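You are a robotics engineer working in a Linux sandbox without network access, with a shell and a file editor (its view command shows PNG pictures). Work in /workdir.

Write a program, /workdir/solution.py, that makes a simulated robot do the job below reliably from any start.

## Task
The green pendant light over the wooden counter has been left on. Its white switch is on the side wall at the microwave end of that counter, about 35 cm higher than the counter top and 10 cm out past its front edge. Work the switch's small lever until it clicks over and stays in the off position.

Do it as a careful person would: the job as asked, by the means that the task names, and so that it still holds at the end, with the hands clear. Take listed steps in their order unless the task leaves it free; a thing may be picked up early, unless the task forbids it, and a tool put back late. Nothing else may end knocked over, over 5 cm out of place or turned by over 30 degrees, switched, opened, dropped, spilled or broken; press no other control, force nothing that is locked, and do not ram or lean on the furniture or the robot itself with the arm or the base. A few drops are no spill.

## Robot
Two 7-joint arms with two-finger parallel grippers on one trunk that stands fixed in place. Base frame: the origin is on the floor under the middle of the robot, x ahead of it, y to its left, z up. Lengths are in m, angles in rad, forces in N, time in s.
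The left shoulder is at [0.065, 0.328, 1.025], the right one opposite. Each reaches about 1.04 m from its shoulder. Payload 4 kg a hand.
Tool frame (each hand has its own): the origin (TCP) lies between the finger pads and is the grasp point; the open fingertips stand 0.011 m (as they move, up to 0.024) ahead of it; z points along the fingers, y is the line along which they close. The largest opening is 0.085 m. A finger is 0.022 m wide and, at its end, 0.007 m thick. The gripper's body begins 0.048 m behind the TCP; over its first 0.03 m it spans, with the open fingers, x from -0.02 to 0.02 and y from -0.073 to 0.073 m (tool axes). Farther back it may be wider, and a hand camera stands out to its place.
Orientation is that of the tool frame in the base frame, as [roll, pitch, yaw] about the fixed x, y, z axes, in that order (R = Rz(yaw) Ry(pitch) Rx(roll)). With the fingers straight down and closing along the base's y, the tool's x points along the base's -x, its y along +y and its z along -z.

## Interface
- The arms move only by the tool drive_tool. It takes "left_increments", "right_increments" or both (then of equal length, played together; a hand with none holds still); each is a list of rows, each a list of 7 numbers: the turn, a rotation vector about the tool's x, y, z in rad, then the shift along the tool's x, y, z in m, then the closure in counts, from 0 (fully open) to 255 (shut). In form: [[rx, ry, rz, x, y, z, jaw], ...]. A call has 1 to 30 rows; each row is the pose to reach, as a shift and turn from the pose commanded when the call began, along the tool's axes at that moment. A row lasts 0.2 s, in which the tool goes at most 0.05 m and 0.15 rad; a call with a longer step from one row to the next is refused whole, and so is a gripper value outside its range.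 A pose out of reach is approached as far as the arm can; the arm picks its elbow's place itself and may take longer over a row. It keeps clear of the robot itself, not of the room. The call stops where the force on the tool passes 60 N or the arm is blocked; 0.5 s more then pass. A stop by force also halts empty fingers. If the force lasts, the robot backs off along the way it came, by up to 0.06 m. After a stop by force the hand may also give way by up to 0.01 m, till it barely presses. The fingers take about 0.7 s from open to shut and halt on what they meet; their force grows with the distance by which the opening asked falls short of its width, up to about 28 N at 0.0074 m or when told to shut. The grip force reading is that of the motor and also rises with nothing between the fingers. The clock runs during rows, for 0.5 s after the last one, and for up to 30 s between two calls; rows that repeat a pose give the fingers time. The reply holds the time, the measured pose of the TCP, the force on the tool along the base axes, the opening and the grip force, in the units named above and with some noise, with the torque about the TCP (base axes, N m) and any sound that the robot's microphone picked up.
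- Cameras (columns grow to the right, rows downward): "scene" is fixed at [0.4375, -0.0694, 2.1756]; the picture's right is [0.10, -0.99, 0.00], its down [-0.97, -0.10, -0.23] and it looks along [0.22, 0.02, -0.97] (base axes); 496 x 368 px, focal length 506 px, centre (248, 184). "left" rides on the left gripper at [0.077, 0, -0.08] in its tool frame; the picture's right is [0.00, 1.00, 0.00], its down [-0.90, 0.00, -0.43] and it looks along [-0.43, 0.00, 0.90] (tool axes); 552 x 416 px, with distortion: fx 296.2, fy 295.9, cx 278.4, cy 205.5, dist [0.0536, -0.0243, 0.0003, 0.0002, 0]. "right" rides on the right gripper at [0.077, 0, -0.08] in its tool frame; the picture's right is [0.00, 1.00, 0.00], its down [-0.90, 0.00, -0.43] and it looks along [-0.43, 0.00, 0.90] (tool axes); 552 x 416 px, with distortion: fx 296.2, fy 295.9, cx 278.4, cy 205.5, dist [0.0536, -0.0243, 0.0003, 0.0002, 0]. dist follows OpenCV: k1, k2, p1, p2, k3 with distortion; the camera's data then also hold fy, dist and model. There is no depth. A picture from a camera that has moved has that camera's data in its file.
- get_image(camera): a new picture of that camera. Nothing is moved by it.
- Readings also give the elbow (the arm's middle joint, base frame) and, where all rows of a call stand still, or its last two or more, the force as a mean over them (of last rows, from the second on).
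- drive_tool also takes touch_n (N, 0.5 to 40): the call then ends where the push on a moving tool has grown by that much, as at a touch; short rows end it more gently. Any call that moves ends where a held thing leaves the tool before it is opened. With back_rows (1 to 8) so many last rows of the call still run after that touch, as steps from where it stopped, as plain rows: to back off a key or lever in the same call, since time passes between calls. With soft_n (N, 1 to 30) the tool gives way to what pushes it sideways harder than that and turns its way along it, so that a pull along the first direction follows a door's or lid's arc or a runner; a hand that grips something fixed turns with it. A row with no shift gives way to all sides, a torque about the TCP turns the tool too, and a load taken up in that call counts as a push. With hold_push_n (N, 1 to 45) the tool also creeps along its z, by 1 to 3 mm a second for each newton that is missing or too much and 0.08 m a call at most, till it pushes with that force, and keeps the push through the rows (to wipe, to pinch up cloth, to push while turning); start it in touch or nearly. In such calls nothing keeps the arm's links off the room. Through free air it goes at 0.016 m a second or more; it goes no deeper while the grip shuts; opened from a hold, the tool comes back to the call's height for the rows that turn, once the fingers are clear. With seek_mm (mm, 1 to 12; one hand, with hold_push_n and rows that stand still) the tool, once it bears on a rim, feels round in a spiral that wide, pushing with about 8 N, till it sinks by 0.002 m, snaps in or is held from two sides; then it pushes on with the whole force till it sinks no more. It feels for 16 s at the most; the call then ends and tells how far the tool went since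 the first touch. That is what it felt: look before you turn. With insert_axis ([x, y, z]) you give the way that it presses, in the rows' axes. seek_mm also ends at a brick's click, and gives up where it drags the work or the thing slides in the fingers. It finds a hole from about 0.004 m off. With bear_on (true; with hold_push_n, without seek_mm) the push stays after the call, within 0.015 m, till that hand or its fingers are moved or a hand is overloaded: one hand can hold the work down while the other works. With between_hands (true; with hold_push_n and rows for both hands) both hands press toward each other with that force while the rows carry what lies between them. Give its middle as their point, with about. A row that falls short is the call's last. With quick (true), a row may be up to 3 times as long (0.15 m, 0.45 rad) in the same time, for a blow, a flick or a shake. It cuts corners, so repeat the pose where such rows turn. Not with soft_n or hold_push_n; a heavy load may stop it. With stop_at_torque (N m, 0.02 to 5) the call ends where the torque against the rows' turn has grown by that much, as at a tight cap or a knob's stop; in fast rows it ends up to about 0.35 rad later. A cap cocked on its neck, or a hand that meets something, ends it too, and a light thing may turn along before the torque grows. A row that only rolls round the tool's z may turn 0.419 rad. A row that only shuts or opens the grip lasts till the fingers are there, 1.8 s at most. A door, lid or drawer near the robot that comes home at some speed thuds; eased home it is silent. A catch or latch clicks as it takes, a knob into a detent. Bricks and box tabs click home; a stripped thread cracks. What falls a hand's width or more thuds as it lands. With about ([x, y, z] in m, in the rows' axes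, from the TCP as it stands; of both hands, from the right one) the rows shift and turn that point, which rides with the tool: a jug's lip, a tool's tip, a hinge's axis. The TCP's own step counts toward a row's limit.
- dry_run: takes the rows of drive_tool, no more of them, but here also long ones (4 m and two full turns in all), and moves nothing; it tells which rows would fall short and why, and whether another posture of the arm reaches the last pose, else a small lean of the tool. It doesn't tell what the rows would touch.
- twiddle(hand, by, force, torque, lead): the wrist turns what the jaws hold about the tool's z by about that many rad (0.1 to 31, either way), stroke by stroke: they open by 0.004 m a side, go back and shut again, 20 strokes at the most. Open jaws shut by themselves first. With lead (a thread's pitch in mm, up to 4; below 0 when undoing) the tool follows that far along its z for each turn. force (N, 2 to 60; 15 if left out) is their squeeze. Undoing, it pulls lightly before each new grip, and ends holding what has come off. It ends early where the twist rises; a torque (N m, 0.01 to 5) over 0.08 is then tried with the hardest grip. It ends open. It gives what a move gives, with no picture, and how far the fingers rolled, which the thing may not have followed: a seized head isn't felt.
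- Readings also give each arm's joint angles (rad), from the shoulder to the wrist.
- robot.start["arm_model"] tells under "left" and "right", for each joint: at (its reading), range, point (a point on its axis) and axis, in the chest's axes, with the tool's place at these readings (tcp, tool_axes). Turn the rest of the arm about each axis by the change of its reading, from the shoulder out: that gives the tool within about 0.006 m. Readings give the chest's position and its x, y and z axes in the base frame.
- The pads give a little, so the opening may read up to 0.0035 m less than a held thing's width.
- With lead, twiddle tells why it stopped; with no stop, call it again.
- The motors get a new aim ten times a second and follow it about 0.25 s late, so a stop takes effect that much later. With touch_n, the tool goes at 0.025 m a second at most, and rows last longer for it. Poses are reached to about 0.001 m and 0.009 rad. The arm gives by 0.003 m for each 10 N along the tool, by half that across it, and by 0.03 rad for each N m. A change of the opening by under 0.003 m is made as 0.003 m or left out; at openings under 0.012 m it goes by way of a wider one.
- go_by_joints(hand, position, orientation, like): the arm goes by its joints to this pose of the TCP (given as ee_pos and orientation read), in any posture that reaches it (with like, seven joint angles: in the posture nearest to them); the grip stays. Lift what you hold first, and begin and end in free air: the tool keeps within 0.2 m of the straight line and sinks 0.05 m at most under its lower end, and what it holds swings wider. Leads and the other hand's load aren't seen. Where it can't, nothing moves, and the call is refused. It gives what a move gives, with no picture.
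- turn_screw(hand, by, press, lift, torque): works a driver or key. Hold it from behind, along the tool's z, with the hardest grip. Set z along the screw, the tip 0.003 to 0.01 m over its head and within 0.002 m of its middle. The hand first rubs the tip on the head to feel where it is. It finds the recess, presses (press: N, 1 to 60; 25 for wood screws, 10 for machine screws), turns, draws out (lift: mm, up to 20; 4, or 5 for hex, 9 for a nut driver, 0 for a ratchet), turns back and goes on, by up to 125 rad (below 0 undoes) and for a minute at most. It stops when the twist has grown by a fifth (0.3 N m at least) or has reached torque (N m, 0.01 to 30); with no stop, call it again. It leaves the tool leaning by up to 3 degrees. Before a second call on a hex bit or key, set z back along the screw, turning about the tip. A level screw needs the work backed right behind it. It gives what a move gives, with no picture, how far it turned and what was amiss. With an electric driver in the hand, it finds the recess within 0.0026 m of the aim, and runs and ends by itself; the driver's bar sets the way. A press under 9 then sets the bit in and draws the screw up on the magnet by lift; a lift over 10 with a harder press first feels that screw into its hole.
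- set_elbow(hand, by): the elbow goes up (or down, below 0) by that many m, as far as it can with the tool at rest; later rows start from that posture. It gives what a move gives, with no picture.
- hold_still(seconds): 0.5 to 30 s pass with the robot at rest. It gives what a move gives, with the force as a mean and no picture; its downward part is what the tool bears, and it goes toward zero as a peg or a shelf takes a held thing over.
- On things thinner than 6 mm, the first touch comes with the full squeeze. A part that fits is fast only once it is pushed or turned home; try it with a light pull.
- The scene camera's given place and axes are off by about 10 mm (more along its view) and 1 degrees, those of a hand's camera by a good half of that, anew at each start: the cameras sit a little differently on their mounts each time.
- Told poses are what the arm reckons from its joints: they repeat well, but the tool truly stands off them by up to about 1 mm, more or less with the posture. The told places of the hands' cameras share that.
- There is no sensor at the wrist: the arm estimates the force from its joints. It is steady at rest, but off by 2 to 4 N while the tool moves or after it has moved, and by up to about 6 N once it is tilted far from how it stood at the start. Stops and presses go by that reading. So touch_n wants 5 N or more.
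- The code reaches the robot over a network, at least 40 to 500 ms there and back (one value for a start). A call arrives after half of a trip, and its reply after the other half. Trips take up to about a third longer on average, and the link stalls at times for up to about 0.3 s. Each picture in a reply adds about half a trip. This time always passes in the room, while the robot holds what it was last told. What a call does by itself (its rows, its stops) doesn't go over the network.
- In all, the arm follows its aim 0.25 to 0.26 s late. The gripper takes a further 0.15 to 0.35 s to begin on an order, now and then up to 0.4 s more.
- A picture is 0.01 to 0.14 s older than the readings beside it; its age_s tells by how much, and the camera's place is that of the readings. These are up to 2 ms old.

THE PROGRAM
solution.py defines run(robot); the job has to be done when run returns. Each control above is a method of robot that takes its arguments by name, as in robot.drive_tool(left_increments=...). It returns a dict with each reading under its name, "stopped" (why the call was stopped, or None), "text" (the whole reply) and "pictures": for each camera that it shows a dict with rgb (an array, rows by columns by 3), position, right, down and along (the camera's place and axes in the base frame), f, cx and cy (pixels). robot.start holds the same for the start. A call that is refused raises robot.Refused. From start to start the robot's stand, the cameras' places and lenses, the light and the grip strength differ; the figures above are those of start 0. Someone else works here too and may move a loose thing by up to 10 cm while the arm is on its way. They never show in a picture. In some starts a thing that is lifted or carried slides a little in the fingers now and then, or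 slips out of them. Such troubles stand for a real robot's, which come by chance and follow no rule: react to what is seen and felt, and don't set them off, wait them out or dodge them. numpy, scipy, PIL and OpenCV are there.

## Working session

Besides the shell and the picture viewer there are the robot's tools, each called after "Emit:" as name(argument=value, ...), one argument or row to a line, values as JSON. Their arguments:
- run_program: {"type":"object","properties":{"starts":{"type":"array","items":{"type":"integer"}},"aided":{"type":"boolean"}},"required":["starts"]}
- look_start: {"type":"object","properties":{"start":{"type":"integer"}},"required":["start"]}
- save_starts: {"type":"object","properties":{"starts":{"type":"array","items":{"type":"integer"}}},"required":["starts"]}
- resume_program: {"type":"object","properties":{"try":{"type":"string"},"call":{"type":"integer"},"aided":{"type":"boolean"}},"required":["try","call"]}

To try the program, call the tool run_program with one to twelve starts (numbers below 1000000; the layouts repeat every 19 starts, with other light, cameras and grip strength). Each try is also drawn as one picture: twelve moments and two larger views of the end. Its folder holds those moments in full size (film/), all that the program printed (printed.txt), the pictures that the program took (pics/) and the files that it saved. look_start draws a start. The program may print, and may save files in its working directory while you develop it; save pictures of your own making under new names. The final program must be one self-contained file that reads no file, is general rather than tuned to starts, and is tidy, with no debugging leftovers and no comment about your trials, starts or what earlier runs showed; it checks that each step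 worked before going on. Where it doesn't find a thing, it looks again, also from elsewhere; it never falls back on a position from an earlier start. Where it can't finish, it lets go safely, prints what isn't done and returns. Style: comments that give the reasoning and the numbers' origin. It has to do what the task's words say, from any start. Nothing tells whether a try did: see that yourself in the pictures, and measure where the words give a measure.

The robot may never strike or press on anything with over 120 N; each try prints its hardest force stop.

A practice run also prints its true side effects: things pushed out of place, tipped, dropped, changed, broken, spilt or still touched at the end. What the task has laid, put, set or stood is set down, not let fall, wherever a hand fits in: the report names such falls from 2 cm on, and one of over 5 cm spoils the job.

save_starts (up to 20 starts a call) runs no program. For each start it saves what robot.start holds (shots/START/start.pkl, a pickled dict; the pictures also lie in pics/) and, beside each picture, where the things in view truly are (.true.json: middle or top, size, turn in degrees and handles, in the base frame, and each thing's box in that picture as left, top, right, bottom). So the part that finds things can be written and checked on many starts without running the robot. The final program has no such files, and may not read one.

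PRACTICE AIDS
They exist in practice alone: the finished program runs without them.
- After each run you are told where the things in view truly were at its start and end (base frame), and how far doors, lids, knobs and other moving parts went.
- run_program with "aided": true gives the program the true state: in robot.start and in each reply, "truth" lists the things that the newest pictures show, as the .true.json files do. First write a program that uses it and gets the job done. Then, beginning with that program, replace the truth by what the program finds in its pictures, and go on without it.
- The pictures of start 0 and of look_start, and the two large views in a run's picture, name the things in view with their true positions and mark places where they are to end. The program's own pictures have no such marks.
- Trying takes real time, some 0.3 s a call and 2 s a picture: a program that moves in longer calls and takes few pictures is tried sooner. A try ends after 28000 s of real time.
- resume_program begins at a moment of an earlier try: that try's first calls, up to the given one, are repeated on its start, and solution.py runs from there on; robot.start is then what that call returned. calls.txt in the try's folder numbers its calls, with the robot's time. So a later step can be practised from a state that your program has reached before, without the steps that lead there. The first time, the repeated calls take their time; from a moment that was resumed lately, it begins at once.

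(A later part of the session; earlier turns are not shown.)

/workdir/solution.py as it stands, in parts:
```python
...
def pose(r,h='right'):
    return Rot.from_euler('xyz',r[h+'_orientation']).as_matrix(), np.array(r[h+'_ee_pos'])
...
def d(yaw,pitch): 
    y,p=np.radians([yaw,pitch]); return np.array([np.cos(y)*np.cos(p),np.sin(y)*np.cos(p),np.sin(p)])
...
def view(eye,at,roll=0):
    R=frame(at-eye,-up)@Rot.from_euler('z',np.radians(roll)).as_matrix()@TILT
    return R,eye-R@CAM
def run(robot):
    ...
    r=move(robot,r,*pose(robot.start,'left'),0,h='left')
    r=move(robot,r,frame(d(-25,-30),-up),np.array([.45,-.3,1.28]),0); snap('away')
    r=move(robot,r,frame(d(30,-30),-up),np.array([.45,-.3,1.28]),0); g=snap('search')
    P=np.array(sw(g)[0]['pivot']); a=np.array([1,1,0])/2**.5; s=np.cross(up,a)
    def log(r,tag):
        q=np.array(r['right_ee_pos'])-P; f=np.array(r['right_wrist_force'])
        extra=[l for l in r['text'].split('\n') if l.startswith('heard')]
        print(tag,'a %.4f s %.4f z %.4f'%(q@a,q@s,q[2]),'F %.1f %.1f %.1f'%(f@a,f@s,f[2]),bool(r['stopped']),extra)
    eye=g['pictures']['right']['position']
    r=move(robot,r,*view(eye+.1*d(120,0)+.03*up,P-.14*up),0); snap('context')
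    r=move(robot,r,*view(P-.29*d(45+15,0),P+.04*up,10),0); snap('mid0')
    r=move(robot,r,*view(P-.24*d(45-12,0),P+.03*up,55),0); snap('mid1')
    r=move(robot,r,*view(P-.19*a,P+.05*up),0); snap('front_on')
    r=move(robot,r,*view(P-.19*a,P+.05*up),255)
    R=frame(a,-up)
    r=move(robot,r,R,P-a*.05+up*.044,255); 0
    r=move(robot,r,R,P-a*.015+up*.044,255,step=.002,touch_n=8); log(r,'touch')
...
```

View /workdir/m.png

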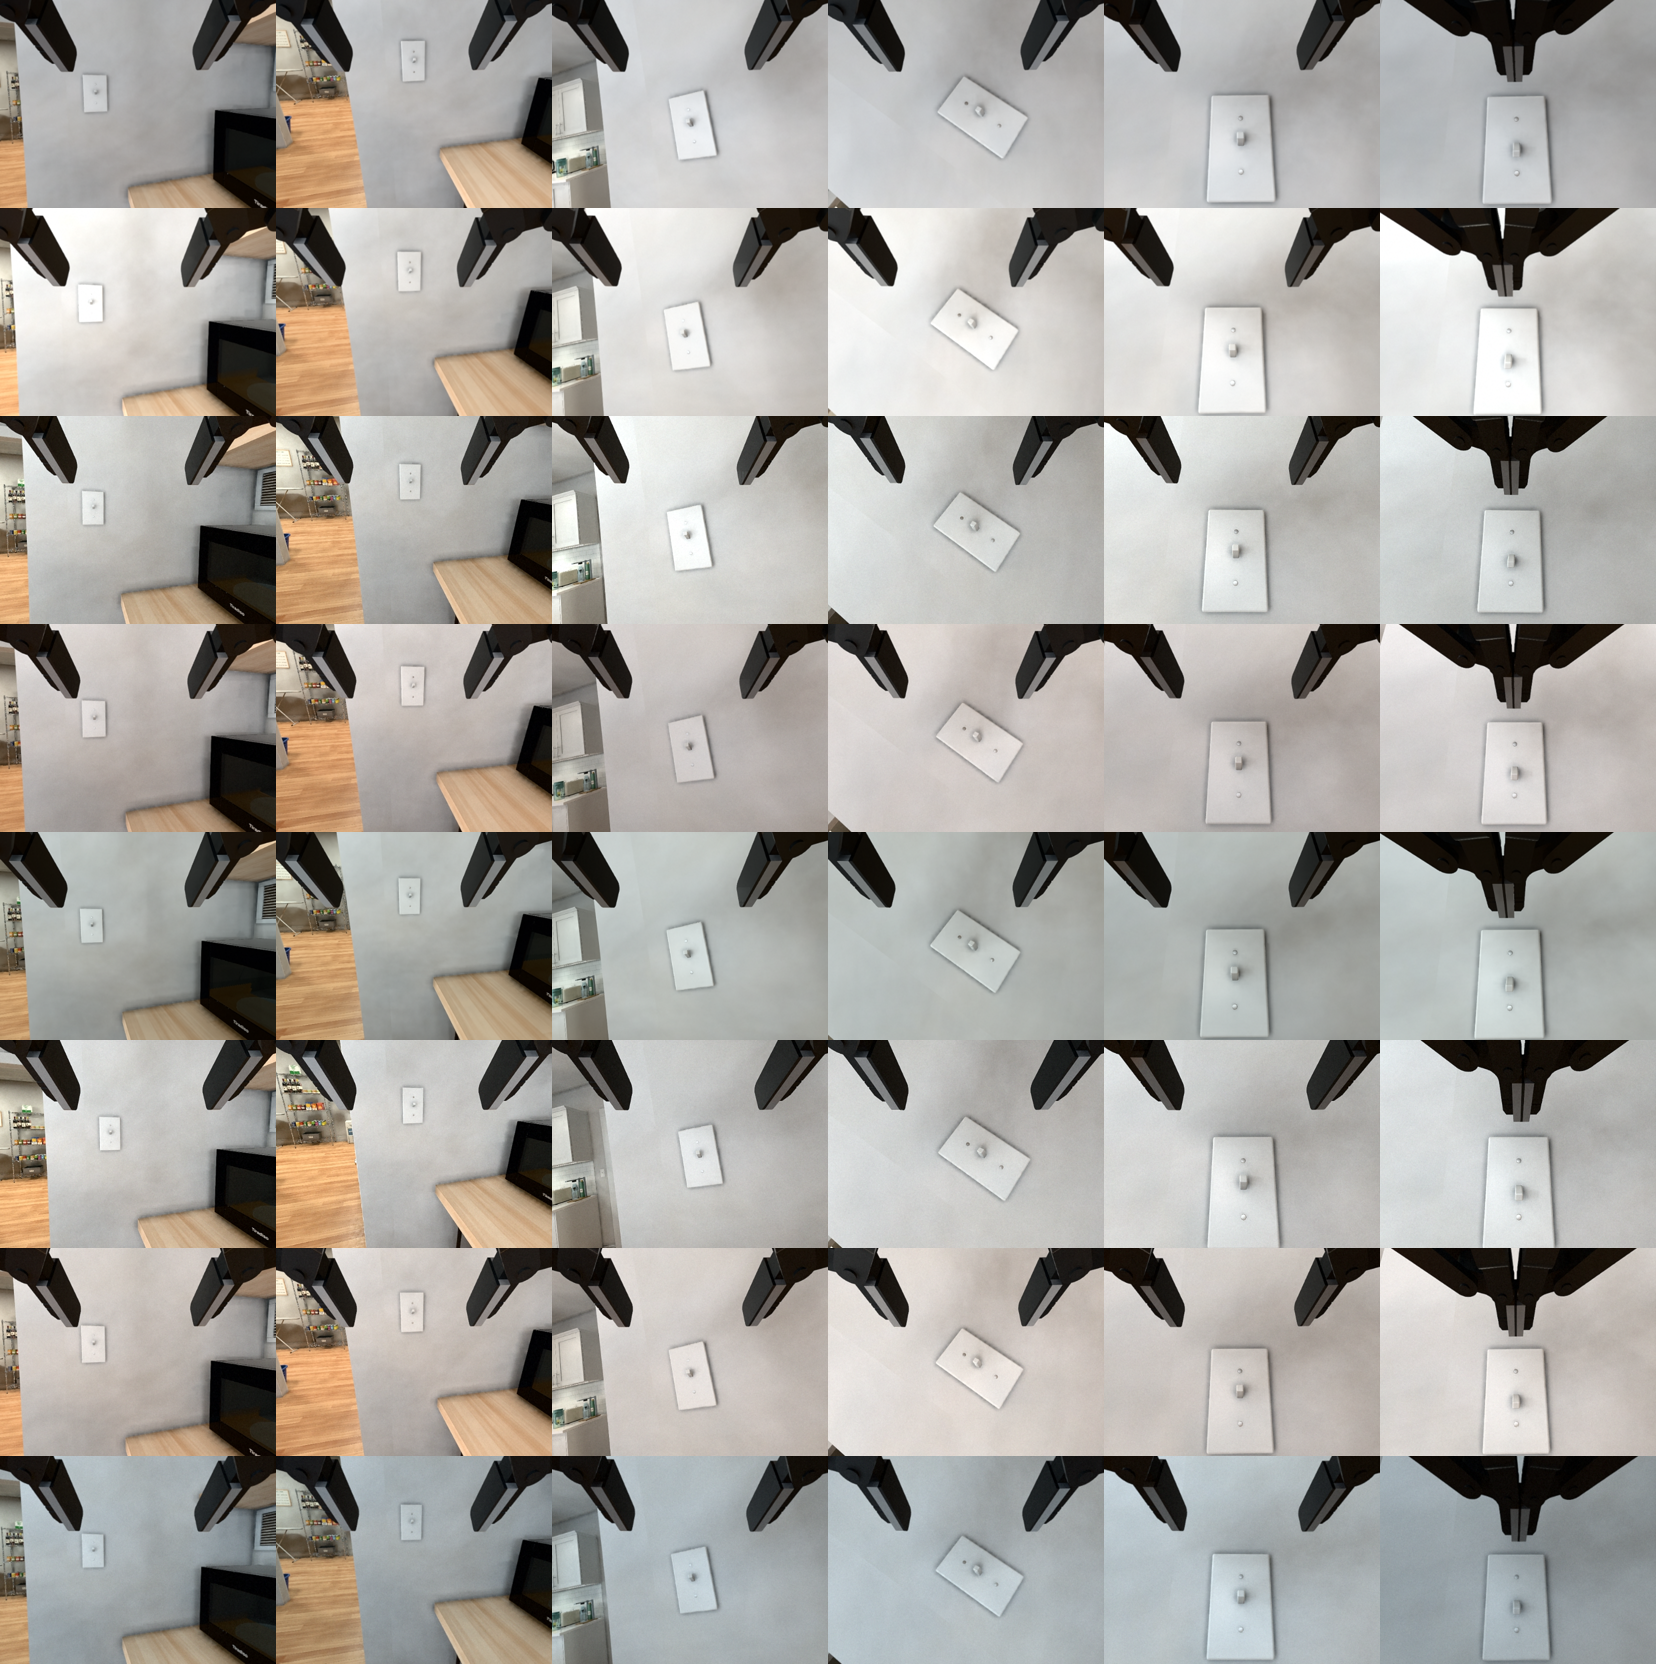

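```bash
cd /workdir; cp solution.py collect.py; cat > vis.py <<'EOF'
import cv2
import numpy as np
from scipy.ndimage import gaussian_filter, map_coordinates
from scipy.optimize import least_squares
from scipy.spatial.transform import Rotation

UP = np.array([0.0, 0.0, 1.0])
PLATE_SIZE = np.array([0.070, 0.114])
MOUNT_SPREAD = np.array([0.01] * 3 + [0.006] * 3)


def unit(v):
    return v / np.linalg.norm(v)


def heading(yaw, pitch=0.0):
    return np.array([np.cos(yaw) * np.cos(pitch), np.sin(yaw) * np.cos(pitch), np.sin(pitch)])


class View:
    """A picture with the lens distortion taken out, and the camera's told pose."""

    def __init__(self, picture):
        self.focal = np.array([picture["f"], picture.get("fy", picture["f"])], float)
        self.middle = np.array([picture["cx"], picture["cy"]], float)
        matrix = np.eye(3)
        matrix[:2, :2], matrix[:2, 2] = np.diag(self.focal), self.middle
        dist = np.array(picture.get("dist", np.zeros(5)), float)
        self.rgb = cv2.undistort(np.ascontiguousarray(picture["rgb"]), matrix, dist).astype(float)
        # In log brightness a contrast is the same at any exposure; the 10 tames grain in black.
        self.shade = gaussian_filter(np.log(self.rgb.mean(axis=2) + 10), 0.8)
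        self.eye = np.array(picture["position"], float)
        self.axes = np.column_stack([picture[k] for k in ("right", "down", "along")])

    def project(self, points, mount=np.zeros(6)):
        local = (points - self.eye) @ self.axes - mount[3:]
        local = local @ Rotation.from_rotvec(mount[:3]).as_matrix()
        return local[..., :2] / np.maximum(local[..., 2:], 1e-3) * self.focal + self.middle

    def rays(self, pixels):
        local = np.column_stack([(pixels - self.middle) / self.focal, np.ones(len(pixels))])
        return local / np.linalg.norm(local, axis=1, keepdims=True) @ self.axes.T

    def shows(self, pixels):
        return np.all((pixels >= 0) & (pixels <= np.array(self.shade.shape[::-1]) - 1), axis=-1)

    def shade_at(self, pixels):
        return map_coordinates(self.shade, [pixels[..., 1], pixels[..., 0]], order=1, mode="nearest")

    def colour_at(self, pixels):
        at = [pixels[..., 1], pixels[..., 0]]
        return np.stack([map_coordinates(self.rgb[..., c], at, order=1, mode="nearest") for c in range(3)], -1)


class Plate:
    def __init__(self, centre, yaw, size=PLATE_SIZE, mount=np.zeros(6)):
        self.centre, self.yaw, self.size, self.mount = centre, yaw, size, mount
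        self.inward = heading(yaw)
        self.right = np.cross(self.inward, UP)

    def at(self, across=0.0, up=0.0, out=0.0):
        along = np.multiply.outer
        return self.centre + along(across, self.right) + along(up, UP) - along(out, self.inward)

    def patch(self, across, up, n=9):
        return self.at(*np.meshgrid(np.linspace(*across, n), np.linspace(*up, n)))

    def corners(self):
        return self.at(np.array([-1, 1, 1, -1]) * self.size[0] / 2, np.array([1, 1, -1, -1]) * self.size[1] / 2)


def rough_quads(view):
    """Four-cornered regions that a thin shadow closes all round."""
    quads = []
    for reach in (2.0, 4.0):
        relief = view.shade - gaussian_filter(view.shade, reach)
        for depth in (0.004, 0.008, 0.014, 0.025):
            free = cv2.morphologyEx((relief > -depth).astype(np.uint8), cv2.MORPH_OPEN, np.ones((3, 3)))
            outlines, nesting = cv2.findContours(free, cv2.RETR_CCOMP, cv2.CHAIN_APPROX_SIMPLE)
            for outline, links in zip(outlines, nesting[0]):
                area = cv2.contourArea(outline)
                if links[3] >= 0 or not 400 < area < 50000:
                    continue
                hull = cv2.convexHull(outline)
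                quad = cv2.approxPolyDP(hull, 0.03 * cv2.arcLength(hull, True), True)
                if len(quad) != 4 or area < 0.85 * cv2.contourArea(hull):
                    continue
                quad = quad.reshape(4, 2).astype(float)
                if all(np.abs(quad.mean(0) - q.mean(0)).max() > 2 for q in quads):
                    quads.append(quad)
    return quads


def sharpen_quad(view, quad):
    """Fit each side to the bright-to-dark step near it; None unless all four are clean lines."""
    offsets = np.arange(-5, 5.01, 0.25)
    lines = []
    for a, b in zip(quad, np.roll(quad, -1, axis=0)):
        outward = unit(b - a)[::-1] * [1, -1]
        outward *= np.sign(outward @ (a - quad.mean(0)))
        base = a + np.outer(np.linspace(0.12, 0.88, 24), b - a)
        pixels = base[:, None] + offsets[:, None] * outward
        step = view.shade_at(pixels - outward) - view.shade_at(pixels + outward)
        edge = base + np.outer(offsets[step.argmax(axis=1)], outward)
        dx, dy, x, y = cv2.fitLine(edge.astype(np.float32), cv2.DIST_HUBER, 0, 0.01, 0.01).ravel()
        scatter = np.abs((edge - [x, y]) @ [dy, -dx])
        view.dbg.append((np.median(step.max(axis=1)), np.percentile(scatter, 75)))
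        if np.median(step.max(axis=1)) < 0.02 or np.percentile(scatter, 75) > 1.0:
            return None
        lines.append([dy, -dx, dx * y - dy * x])
    corners = np.cross(np.roll(lines, 1, axis=0), lines)
    return corners[:, :2] / corners[:, 2:]


def upright(view, quad):
    """The corners in Plate's order: top left, top right, bottom right, bottom left."""
    rays = view.rays(quad)
    right = unit(np.cross(rays.mean(0), UP))
    up = np.cross(right, unit(rays.mean(0)))
    return quad[np.argsort(np.arctan2(-rays @ right, -rays @ up) % (2 * np.pi))[[1, 2, 3, 0]]]


def fit_plate(sightings, guess):
    def plate_of(x):
        return Plate(x[:3], x[3], x[4:6], x[6:])

    def misses(plate):
        return np.concatenate([(v.project(plate.corners(), plate.mount) - q).ravel() for v, q in sightings])

    def residuals(x):
        return np.r_[misses(plate_of(x)) / 0.5, (x[4:6] - PLATE_SIZE) / 0.003, x[6:] / MOUNT_SPREAD]

    start = np.r_[guess.centre, guess.yaw, guess.size, guess.mount]
    plate = plate_of(least_squares(residuals, start, x_scale=0.01, max_nfev=60).x)
    return plate, np.sqrt(np.mean(misses(plate) ** 2))


def find_plates(view, log=None):
    found = []
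    for rough in rough_quads(view):
        view.dbg = []
        quad = sharpen_quad(view, rough)
        if quad is None or not view.shows(quad).all():
            continue
        quad = upright(view, quad)
        rays = view.rays(quad)
        sight = unit(rays.mean(0))
        distance = PLATE_SIZE[1] / np.linalg.norm(rays[:2].mean(0) - rays[2:].mean(0))
        guesses = [Plate(view.eye + distance * sight, np.arctan2(sight[1], sight[0]) + turn) for turn in (-0.4, 0.4)]
        plate, miss = min((fit_plate([(view, quad)], g) for g in guesses), key=lambda fit: fit[1])
        face = view.project(plate.patch((-0.028, 0.028), (-0.05, 0.05)), plate.mount)
        wall = view.project(np.r_[plate.patch((-0.06, -0.045), (-0.05, 0.05)), plate.patch((0.045, 0.06), (-0.05, 0.05))], plate.mount)
        ratio = np.median(view.colour_at(face), axis=(0, 1)) / np.median(view.colour_at(wall), axis=(0, 1))
        lever = view.shade_at(view.project(plate.patch((-0.012, 0.012), (-0.015, 0.015), 21), plate.mount))
        found.append((plate, quad, dict(miss=miss, dist=distance, tint=ratio.max() / ratio.min(), bright=ratio.mean(), lever=np.median(view.shade_at(face)) - np.percentile(lever, 2),
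             plain=np.std(view.shade_at(face)), step=min(d[0] for d in view.dbg), scat=max(d[1] for d in view.dbg))))
    return found
EOF
cat > t1.py <<'EOF'
import pickle,glob,time,collections
from vis import *
np.set_printoptions(precision=3,suppress=True,linewidth=150)
st=collections.defaultdict(list)
for f in sorted(glob.glob('runs/00[45]*/data.pkl')):
    D=pickle.load(open(f,'rb')); P=D['P']
    for k,v in D.items():
        if not isinstance(v,dict) or k.startswith('near'): continue
        V=View(v['pic']); t=time.time(); c=find_plates(V); st['time'].append(time.time()-t)
        good=[x for x in c if np.linalg.norm(x[0].centre-P)<.04]
        if not good and k not in('left0','left1','away'): print('MISS',f,k)
        for x in c:
            if any(x is g for g in good):
                for a,b in x[2].items(): st[a].append(b)
                if k=='search': st['yaw'].append(np.degrees(x[0].yaw)); st['err'].append(np.linalg.norm(x[0].centre-P))
            elif x[2]['miss']<1.5: print(f[9:16],k,x[0].centre,{a:round(float(b),2) for a,b in x[2].items()})
for a,b in st.items(): print(a,len(b),np.percentile(b,[0,5,50,95,100]))
EOF
python3 t1.py
```

```text
start1/ left0 [0.691 0.283 1.188] {'miss': 0.34, 'dist': 0.36, 'tint': 1.27, 'bright': 1.03, 'lever': 0.29, 'plain': 0.05, 'step': 0.07, 'scat': 0.34}
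start1/ away [ 0.647 -0.395  1.29 ] {'miss': 0.88, 'dist': 0.55, 'tint': 1.29, 'bright': 0.79, 'lever': 0.74, 'plain': 0.39, 'step': 0.12, 'scat': 0.35}
start1/ search [ 0.673 -0.387  1.134] {'miss': 1.17, 'dist': 0.46, 'tint': 2.77, 'bright': 18.76, 'lever': 0.06, 'plain': 0.36, 'step': 0.43, 'scat': 0.61}
MISS runs/004_start1/data.pkl side_on
MISS runs/004_start1/data.pkl front_on
MISS runs/004_start1/data.pkl front_off
MISS runs/004_start1/data.pkl side_off
start2/ left0 [0.712 0.319 1.195] {'miss': 0.18, 'dist': 0.37, 'tint': 1.28, 'bright': 1.02, 'lever': 0.33, 'plain': 0.06, 'step': 0.08, 'scat': 0.3}
start2/ away [ 0.661 -0.38   1.291] {'miss': 0.9, 'dist': 0.56, 'tint': 1.1, 'bright': 0.72, 'lever': 0.45, 'plain': 0.35, 'step': 0.12, 'scat': 0.28}
start2/ away [ 0.57  -0.318  1.166] {'miss': 0.84, 'dist': 0.47, 'tint': 2.62, 'bright': 2.34, 'lever': 0.09, 'plain': 0.41, 'step': 0.38, 'scat': 0.43}
start2/ search [ 0.623 -0.374  1.154] {'miss': 1.31, 'dist': 0.47, 'tint': 2.01, 'bright': 9.03, 'lever': 0.07, 'plain': 0.32, 'step': 0.37, 'scat': 0.6}
MISS runs/004_start2/data.pkl side_on
MISS runs/004_start2/data.pkl front_on
MISS runs/004_start2/data.pkl front_off
start3/ left0 [0.752 0.293 1.192] {'miss': 0.41, 'dist': 0.42, 'tint': 1.27, 'bright': 1.04, 'lever': 0.25, 'plain': 0.04, 'step': 0.07, 'scat': 0.3}
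start3/ left1 [0.857 0.816 1.092] {'miss': 0.29, 'dist': 0.77, 'tint': 1.02, 'bright': 1.14, 'lever': 0.83, 'plain': 0.31, 'step': 0.21, 'scat': 0.58}
start3/ away [ 0.682 -0.397  1.295] {'miss': 0.96, 'dist': 0.59, 'tint': 1.28, 'bright': 0.75, 'lever': 0.68, 'plain': 0.41, 'step': 0.13, 'scat': 0.37}
start10 left0 [0.687 0.29  1.195] {'miss': 0.4, 'dist': 0.35, 'tint': 1.27, 'bright': 1.02, 'lever': 0.26, 'plain': 0.04, 'step': 0.08, 'scat': 0.38}
start10 away [ 0.557 -0.335  1.168] {'miss': 0.62, 'dist': 0.47, 'tint': 2.77, 'bright': 2.77, 'lever': 0.11, 'plain': 0.44, 'step': 0.37, 'scat': 0.8}
start10 away [ 0.647 -0.397  1.292] {'miss': 0.8, 'dist': 0.55, 'tint': 1.21, 'bright': 0.78, 'lever': 0.51, 'plain': 0.34, 'step': 0.12, 'scat': 0.31}
start10 search [ 0.674 -0.389  1.136] {'miss': 1.31, 'dist': 0.45, 'tint': 2.08, 'bright': 21.2, 'lever': 0.13, 'plain': 0.35, 'step': 0.38, 'scat': 0.38}
start12 left0 [0.688 0.282 1.194] {'miss': 0.57, 'dist': 0.36, 'tint': 1.27, 'bright': 1.01, 'lever': 0.24, 'plain': 0.04, 'step': 0.06, 'scat': 0.36}
start12 away [ 0.65  -0.389  1.289] {'miss': 0.81, 'dist': 0.55, 'tint': 1.1, 'bright': 0.68, 'lever': 0.45, 'plain': 0.33, 'step': 0.14, 'scat': 0.32}
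MISS runs/005_start12/data.pkl front_on
MISS runs/005_start12/data.pkl front_off
start15 left0 [0.711 0.319 1.192] {'miss': 0.16, 'dist': 0.37, 'tint': 1.27, 'bright': 1.03, 'lever': 0.26, 'plain': 0.04, 'step': 0.08, 'scat': 0.32}
start15 away [ 0.576 -0.315  1.168] {'miss': 0.7, 'dist': 0.48, 'tint': 2.84, 'bright': 2.75, 'lever': 0.12, 'plain': 0.49, 'step': 0.54, 'scat': 0.3}
start15 away [ 0.669 -0.378  1.292] {'miss': 0.94, 'dist': 0.56, 'tint': 1.22, 'bright': 0.8, 'lever': 0.7, 'plain': 0.38, 'step': 0.13, 'scat': 0.33}
start4/ left0 [0.688 0.28  1.193] {'miss': 0.14, 'dist': 0.36, 'tint': 1.27, 'bright': 1.03, 'lever': 0.27, 'plain': 0.04, 'step': 0.08, 'scat': 0.44}
start4/ away [ 0.56  -0.335  1.167] {'miss': 0.67, 'dist': 0.47, 'tint': 2.79, 'bright': 3.32, 'lever': 0.14, 'plain': 0.44, 'step': 0.44, 'scat': 0.63}
start4/ away [ 0.652 -0.398  1.291] {'miss': 0.77, 'dist': 0.56, 'tint': 1.08, 'bright': 0.69, 'lever': 0.54, 'plain': 0.37, 'step': 0.11, 'scat': 0.37}
start4/ search [ 0.658 -0.385  1.137] {'miss': 1.33, 'dist': 0.46, 'tint': 2.56, 'bright': 25.44, 'lever': 0.11, 'plain': 0.37, 'step': 0.44, 'scat': 0.36}
start5/ away [ 0.665 -0.379  1.294] {'miss': 0.85, 'dist': 0.56, 'tint': 1.14, 'bright': 0.76, 'lever': 0.6, 'plain': 0.4, 'step': 0.14, 'scat': 0.28}
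start5/ away [ 0.574 -0.316  1.166] {'miss': 0.65, 'dist': 0.48, 'tint': 2.64, 'bright': 2.27, 'lever': 0.18, 'plain': 0.44, 'step': 0.38, 'scat': 0.67}
start5/ search [ 0.608 -0.369  1.158] {'miss': 1.32, 'dist': 0.46, 'tint': 5.01, 'bright': 9.8, 'lever': 0.16, 'plain': 0.47, 'step': 0.41, 'scat': 0.49}
MISS runs/005_start5/data.pkl front_on
MISS runs/005_start5/data.pkl front_off
start6/ away [ 0.673 -0.395  1.293] {'miss': 0.9, 'dist': 0.58, 'tint': 1.21, 'bright': 0.74, 'lever': 0.64, 'plain': 0.41, 'step': 0.13, 'scat': 0.33}
start6/ away [ 0.585 -0.334  1.169] {'miss': 0.84, 'dist': 0.51, 'tint': 1.91, 'bright': 2.2, 'lever': 0.11, 'plain': 0.46, 'step': 0.46, 'scat': 0.47}
start6/ search [ 0.695 -0.39   1.138] {'miss': 1.29, 'dist': 0.5, 'tint': 1.59, 'bright': 17.48, 'lever': 0.13, 'plain': 0.38, 'step': 0.47, 'scat': 0.65}
MISS runs/005_start6/data.pkl front_on
MISS runs/005_start6/data.pkl front_off
start7/ left0 [0.685 0.286 1.189] {'miss': 0.33, 'dist': 0.35, 'tint': 1.27, 'bright': 1.01, 'lever': 0.29, 'plain': 0.05, 'step': 0.08, 'scat': 0.32}
start7/ away [ 0.651 -0.394  1.287] {'miss': 0.82, 'dist': 0.55, 'tint': 1.21, 'bright': 0.78, 'lever': 0.63, 'plain': 0.36, 'step': 0.14, 'scat': 0.29}
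start7/ away [ 0.559 -0.333  1.166] {'miss': 0.73, 'dist': 0.47, 'tint': 2.77, 'bright': 2.86, 'lever': 0.15, 'plain': 0.45, 'step': 0.42, 'scat': 0.77}
start7/ search [ 0.659 -0.384  1.139] {'miss': 1.48, 'dist': 0.46, 'tint': 4.79, 'bright': 22.51, 'lever': 0.09, 'plain': 0.36, 'step': 0.43, 'scat': 0.73}
MISS runs/005_start7/data.pkl front_on
MISS runs/005_start7/data.pkl front_off
start8/ left0 [0.728 0.317 1.193] {'miss': 0.07, 'dist': 0.39, 'tint': 1.27, 'bright': 1.04, 'lever': 0.29, 'plain': 0.05, 'step': 0.06, 'scat': 0.38}
start8/ away [ 0.665 -0.38   1.291] {'miss': 0.92, 'dist': 0.57, 'tint': 1.08, 'bright': 0.71, 'lever': 0.52, 'plain': 0.35, 'step': 0.14, 'scat': 0.33}
start8/ away [ 0.574 -0.319  1.166] {'miss': 0.73, 'dist': 0.48, 'tint': 2.32, 'bright': 2.32, 'lever': 0.17, 'plain': 0.44, 'step': 0.4, 'scat': 0.41}
start8/ search [ 0.608 -0.37   1.157] {'miss': 1.4, 'dist': 0.47, 'tint': 2.0, 'bright': 9.69, 'lever': 0.04, 'plain': 0.51, 'step': 0.38, 'scat': 0.61}
time 105 [0.024 0.031 0.071 0.129 0.197]
miss 57 [0.042 0.06  0.138 0.255 0.295]
dist 57 [0.18  0.185 0.287 0.537 0.545]
tint 57 [1.002 1.006 1.012 1.02  1.028]
bright 57 [1.067 1.077 1.113 1.151 1.157]
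lever 57 [0.199 0.25  0.361 0.555 0.579]
plain 57 [0.032 0.043 0.056 0.073 0.078]
step 57 [0.08  0.135 0.168 0.189 0.218]
scat 57 [0.193 0.202 0.339 0.519 0.891]
yaw 11 [34.066 36.884 43.961 54.373 56.433]
err 11 [0.019 0.019 0.026 0.033 0.033]/workdir/vis.py:153: RuntimeWarning: divide by zero encountered in divide
  ratio = np.median(view.colour_at(face), axis=(0, 1)) / np.median(view.colour_at(wall), axis=(0, 1))
```

```bash
cd /workdir; cat > t2.py <<'EOF'
import pickle,glob
from vis import *
from PIL import Image
np.set_printoptions(precision=3,suppress=True,linewidth=150)
ims=[]
for f,k in [('005_start5','front_on'),('005_start6','front_on'),('005_start7','front_off'),('005_start12','front_on')]:
    D=pickle.load(open(f'runs/{f}/data.pkl','rb')); V=View(D[k]['pic'])
    qs=rough_quads(V); im=V.rgb.astype(np.uint8).copy()
    for q in qs:
        V.dbg=[]; s=sharpen_quad(V,q); print(f,q.ravel(),s is not None,np.array(V.dbg).ravel())
        cv2.polylines(im,[q.astype(np.int32)],True,(255,0,0))
    rel=V.shade-gaussian_filter(V.shade,4)
    ims.append(np.vstack([im[:260,170:390],np.dstack([np.clip(128+rel*3000,0,255)]*3).astype(np.uint8)[:260,170:390]]))
Image.fromarray(np.hstack(ims)).resize((1320,780)).save('m.png')
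EOF
python3 t2.py
```

```text
005_start5 [120. 369. 136. 410. 114. 409. 109. 388.] True [0.773 0.263 0.952 0.089 0.491 0.304 0.564 0.227]
005_start5 [543. 360. 543. 409. 513. 409. 524. 362.] False [0.589 0.382 0.619 0.    0.63  0.734 0.044 2.34 ]
005_start5 [173. 269. 178. 306. 140. 403. 125. 352.] False [0.002 1.302]
005_start5 [428. 270. 498. 351. 477. 409. 422. 313.] False [0.015 1.761]
005_start6 [410. 278. 440. 299. 492. 376. 468. 374.] False [0.015 2.154]
005_start7 [205. 331. 124. 408.  55. 409. 171. 328.] False [0.415 0.35  0.705 0.141 0.059 1.832]
005_start7 [277. 303. 267. 411. 193. 411. 228. 328.] False [0.54  0.782 0.741 0.    0.417 2.018]
005_start12 [432. 261. 462. 281. 510. 341. 487. 337.] False [0.004 2.454]
005_start12 [181. 262. 183. 306. 153. 383. 140. 336.] False [0.001 2.565]
005_start12 [422. 269. 483. 338. 464. 388. 417. 301.] False [0.019 2.23 ]
005_start12 [496. 354. 486. 401. 473. 380. 483. 354.] False [0.031 3.207]
005_start12 [513. 346. 543. 372. 543. 409. 491. 409.] False [0.208 2.22 ]
```

View /workdir/m.png

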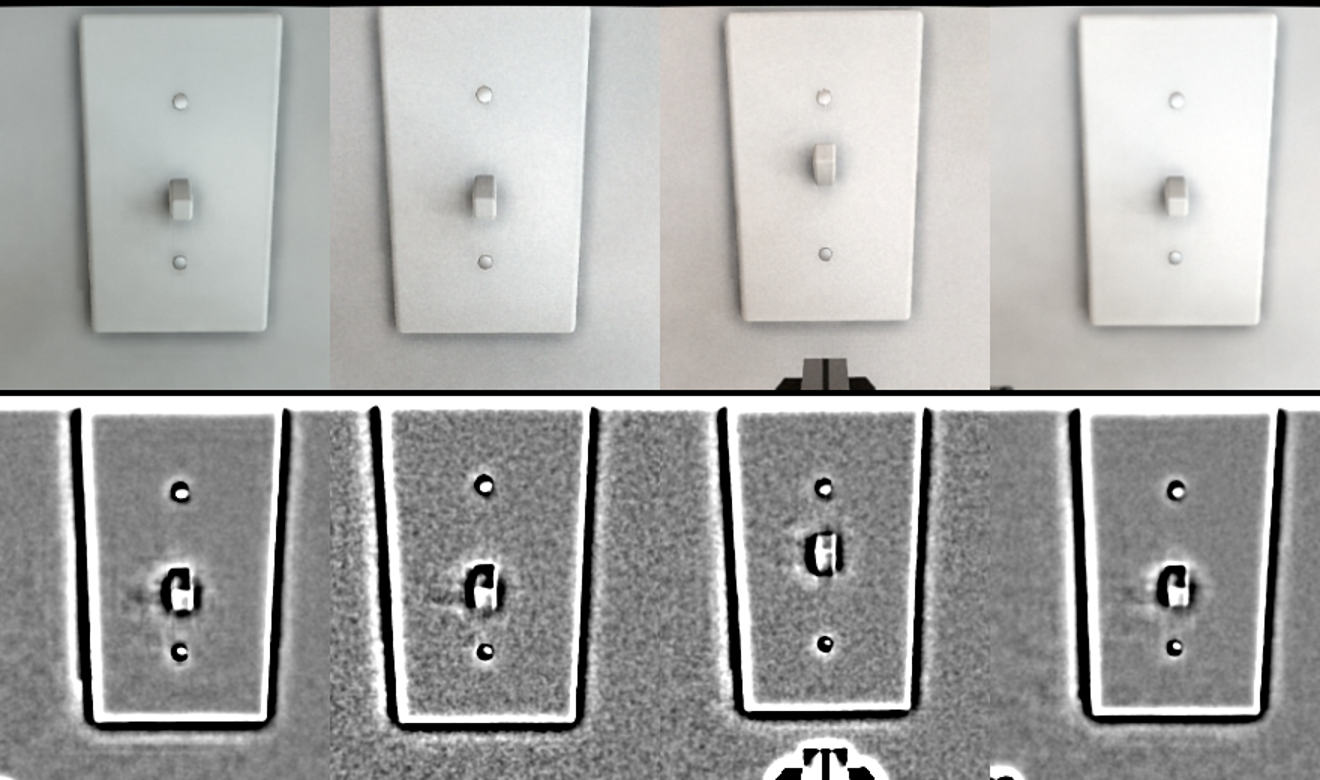

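```bash
cd /workdir; python3 - <<'EOF'
s=open('vis.py').read()
a=s.index('def rough_quads'); b=s.index('def sharpen_quad')
s=s[:a]+'''def rough_quads(view):
    """Smooth four-cornered regions that an edge closes all round."""
    slope = np.hypot(*np.gradient(view.shade))
    quads = []
    for limit in (0.008, 0.012, 0.018, 0.027, 0.04):
        smooth = cv2.morphologyEx((slope < limit).astype(np.uint8), cv2.MORPH_OPEN, np.ones((3, 3)))
        count, labels, stats, _ = cv2.connectedComponentsWithStats(smooth, connectivity=4)
        for label in range(1, count):
            if not 300 < stats[label, cv2.CC_STAT_AREA] < 50000:
                continue
            hull = cv2.convexHull(cv2.findNonZero((labels == label).astype(np.uint8)))
            quad = cv2.approxPolyDP(hull, 0.03 * cv2.arcLength(hull, True), True)
            if len(quad) == 4 and stats[label, cv2.CC_STAT_AREA] > 0.6 * cv2.contourArea(hull):
                quads.append(quad.reshape(4, 2).astype(float))
    return quads


'''+s[b:]
s=s.replace('''        self.rgb = cv2.undistort(np.ascontiguousarray(picture["rgb"]), matrix, dist).astype(float)
''','''        rgb = np.asarray(picture["rgb"], np.float32)
        maps = cv2.initUndistortRectifyMap(matrix, dist, None, matrix, rgb.shape[1::-1], cv2.CV_32FC1)
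        self.rgb = cv2.remap(rgb, *maps, cv2.INTER_LINEAR, borderMode=cv2.BORDER_REPLICATE)
''')
s=s.replace("offsets = np.arange(-5, 5.01, 0.25)","offsets = np.arange(-3, 8.01, 0.25)")
s=s.replace("        quad = upright(view, quad)\n","        quad = upright(view, quad)\n        if any(np.abs(quad - q[1]).max() < 3 for q in found):\n            continue\n")
open('vis.py','w').write(s)
EOF
sed -i "s/elif x\[2\]\['miss'\]<1.5:/elif x[2]['miss']<1.5 and x[2]['plain']<.2 and x[2]['tint']<1.2:/" t1.py
python3 t1.py 2>&1 | grep -v -i warn
cat > t3.py <<'EOF'
import pickle,glob,time,collections
from vis import *
np.set_printoptions(precision=1,suppress=True,linewidth=150)
a=heading(np.pi/4); rt=np.cross(a,UP)
for f in sorted(glob.glob('runs/00[45]*/data.pkl')):
    D=pickle.load(open(f,'rb')); P=D['P']; S=[]; g=None; out=f[9:16]
    for k in ['search','context','mid0','mid1','front_on']:
        V=View(D[k]['pic']); c=[x for x in find_plates(V) if np.linalg.norm(x[0].centre-P)<.05]
        if not c: continue
        S.append((V,c[0][1])); g,m=fit_plate(S,g or c[0][0])
        e=g.centre-P
        if k in('context',): out+=' | %s %.0f'%(np.array([e@rt,e[2],e@a])*1e3,np.degrees(g.yaw))
    print(out,'|',len(S),np.array([e@rt,e[2],e@a])*1e3,'yaw %.1f miss %.2f'%(np.degrees(g.yaw),m),g.size*1e3,g.mount*1e3)
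EOF
python3 t3.py 2>&1 | grep -v -i warn
```

```text
MISS runs/004_start1/data.pkl side_on
MISS runs/004_start1/data.pkl front_on
MISS runs/004_start1/data.pkl front_off
MISS runs/004_start1/data.pkl side_off
MISS runs/004_start2/data.pkl side_on
MISS runs/004_start2/data.pkl front_on
MISS runs/004_start2/data.pkl front_off
start3/ left1 [0.891 0.953 1.069] {'miss': 0.94, 'dist': 1.0, 'tint': 1.01, 'bright': 1.34, 'lever': 0.0, 'plain': 0.08, 'step': 0.07, 'scat': 0.85}
start15 mid0 [0.53  0.252 1.335] {'miss': 0.3, 'dist': 0.48, 'tint': 1.02, 'bright': 1.47, 'lever': 0.01, 'plain': 0.02, 'step': 0.1, 'scat': 0.44}
start4/ mid0 [0.502 0.241 1.342] {'miss': 0.31, 'dist': 0.5, 'tint': 1.04, 'bright': 1.63, 'lever': 0.01, 'plain': 0.03, 'step': 0.07, 'scat': 0.4}
start7/ search [ 1.06  -0.498  1.327] {'miss': 0.39, 'dist': 0.73, 'tint': 1.0, 'bright': 2.11, 'lever': 0.01, 'plain': 0.06, 'step': 0.07, 'scat': 0.78}
start8/ mid0 [0.527 0.263 1.35 ] {'miss': 0.82, 'dist': 0.5, 'tint': 1.02, 'bright': 1.69, 'lever': 0.02, 'plain': 0.03, 'step': 0.08, 'scat': 0.41}
time 105 [0.038 0.052 0.105 0.325 0.519]
miss 65 [0.026 0.068 0.147 0.302 0.604]
dist 65 [0.18  0.182 0.282 0.535 0.546]
tint 65 [1.003 1.005 1.012 1.021 1.028]
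bright 65 [1.066 1.078 1.113 1.151 1.157]
lever 65 [0.2   0.256 0.377 0.559 0.579]
plain 65 [0.032 0.045 0.056 0.075 0.083]
step 65 [0.026 0.121 0.167 0.188 0.217]
scat 65 [0.163 0.2   0.329 0.674 0.902]
yaw 11 [32.878 32.935 45.382 52.446 53.625]
err 11 [0.018 0.02  0.028 0.034 0.034]
start1/ | [ -1.2   2.2 -15.4] 42 | 4 [-1.1  3.1 -5.8] yaw 43.7 miss 0.22 [ 71.4 116.6] [ 4.3  6.3 12.2 -0.   6.3  4.3]
start2/ | [ -0.5   0.3 -11.6] 41 | 4 [ -2.    5.1 -11. ] yaw 44.1 miss 0.19 [ 70.9 115.6] [-9.1 -6.3  8.9  3.4  4.3 11.7]
start3/ | [ -6.3   8.1 -11.4] 48 | 5 [-0.4  1.5 -6.2] yaw 45.0 miss 0.34 [ 72.  117.1] [ 9.9 -4.  -6.9 -2.6 -3.3  0.8]
start10 | [ 1.3  4.7 -7.4] 40 | 5 [ 0.4  0.3 -1.7] yaw 44.5 miss 0.29 [ 72.5 117.9] [ 3.2 11.6 11.4 -2.4 -0.3  8.9]
start12 | [-14.3  -2.8  -2. ] 47 | 5 [-1.6 -0.6 -2.1] yaw 45.2 miss 0.26 [ 73.  118.6] [ -2.2 -11.9  -1.6  -6.8   3.3   3.9]
start15 | [-12.3   6.4  -8.8] 44 | 5 [-2.5 -0.2 -3.2] yaw 45.2 miss 0.31 [ 72.2 117.4] [ -3.  -13.4 -11.8  -2.   -5.    0.7]
start4/ | [-1.6  1.8 -0.1] 43 | 5 [-0.5 -0.9 -3. ] yaw 44.5 miss 0.40 [ 72.6 117.9] [-1.7  0.6 -5.2 -2.3 -0.6  0.2]
start5/ | [-10.7   4.4  -6.3] 47 | 5 [-1.   0.6 -3.1] yaw 44.5 miss 0.30 [ 72.5 117.7] [ 7.  -5.5  4.3 -6.   2.7 10.5]
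start6/ | [  0.6   6.1 -11.7] 44 | 5 [-2.1  0.1 -1.2] yaw 44.5 miss 0.45 [ 73.3 118.5] [ 4.5  0.2  2.1  4.5  0.3 12.6]
start7/ | [-3.6 -2.6 -4.4] 44 | 5 [-0.9 -0.5 -1.3] yaw 45.0 miss 0.29 [ 72.6 118.1] [-6.  -3.4  6.8  0.2  2.3  3.1]
start8/ | [-4.8 -2.6 -8.2] 41 | 5 [-2.  -0.4 -2.5] yaw 44.7 miss 0.49 [ 72.4 117.8] [ -5.2 -10.5  -0.4   3.2  -0.1   5.9]
```

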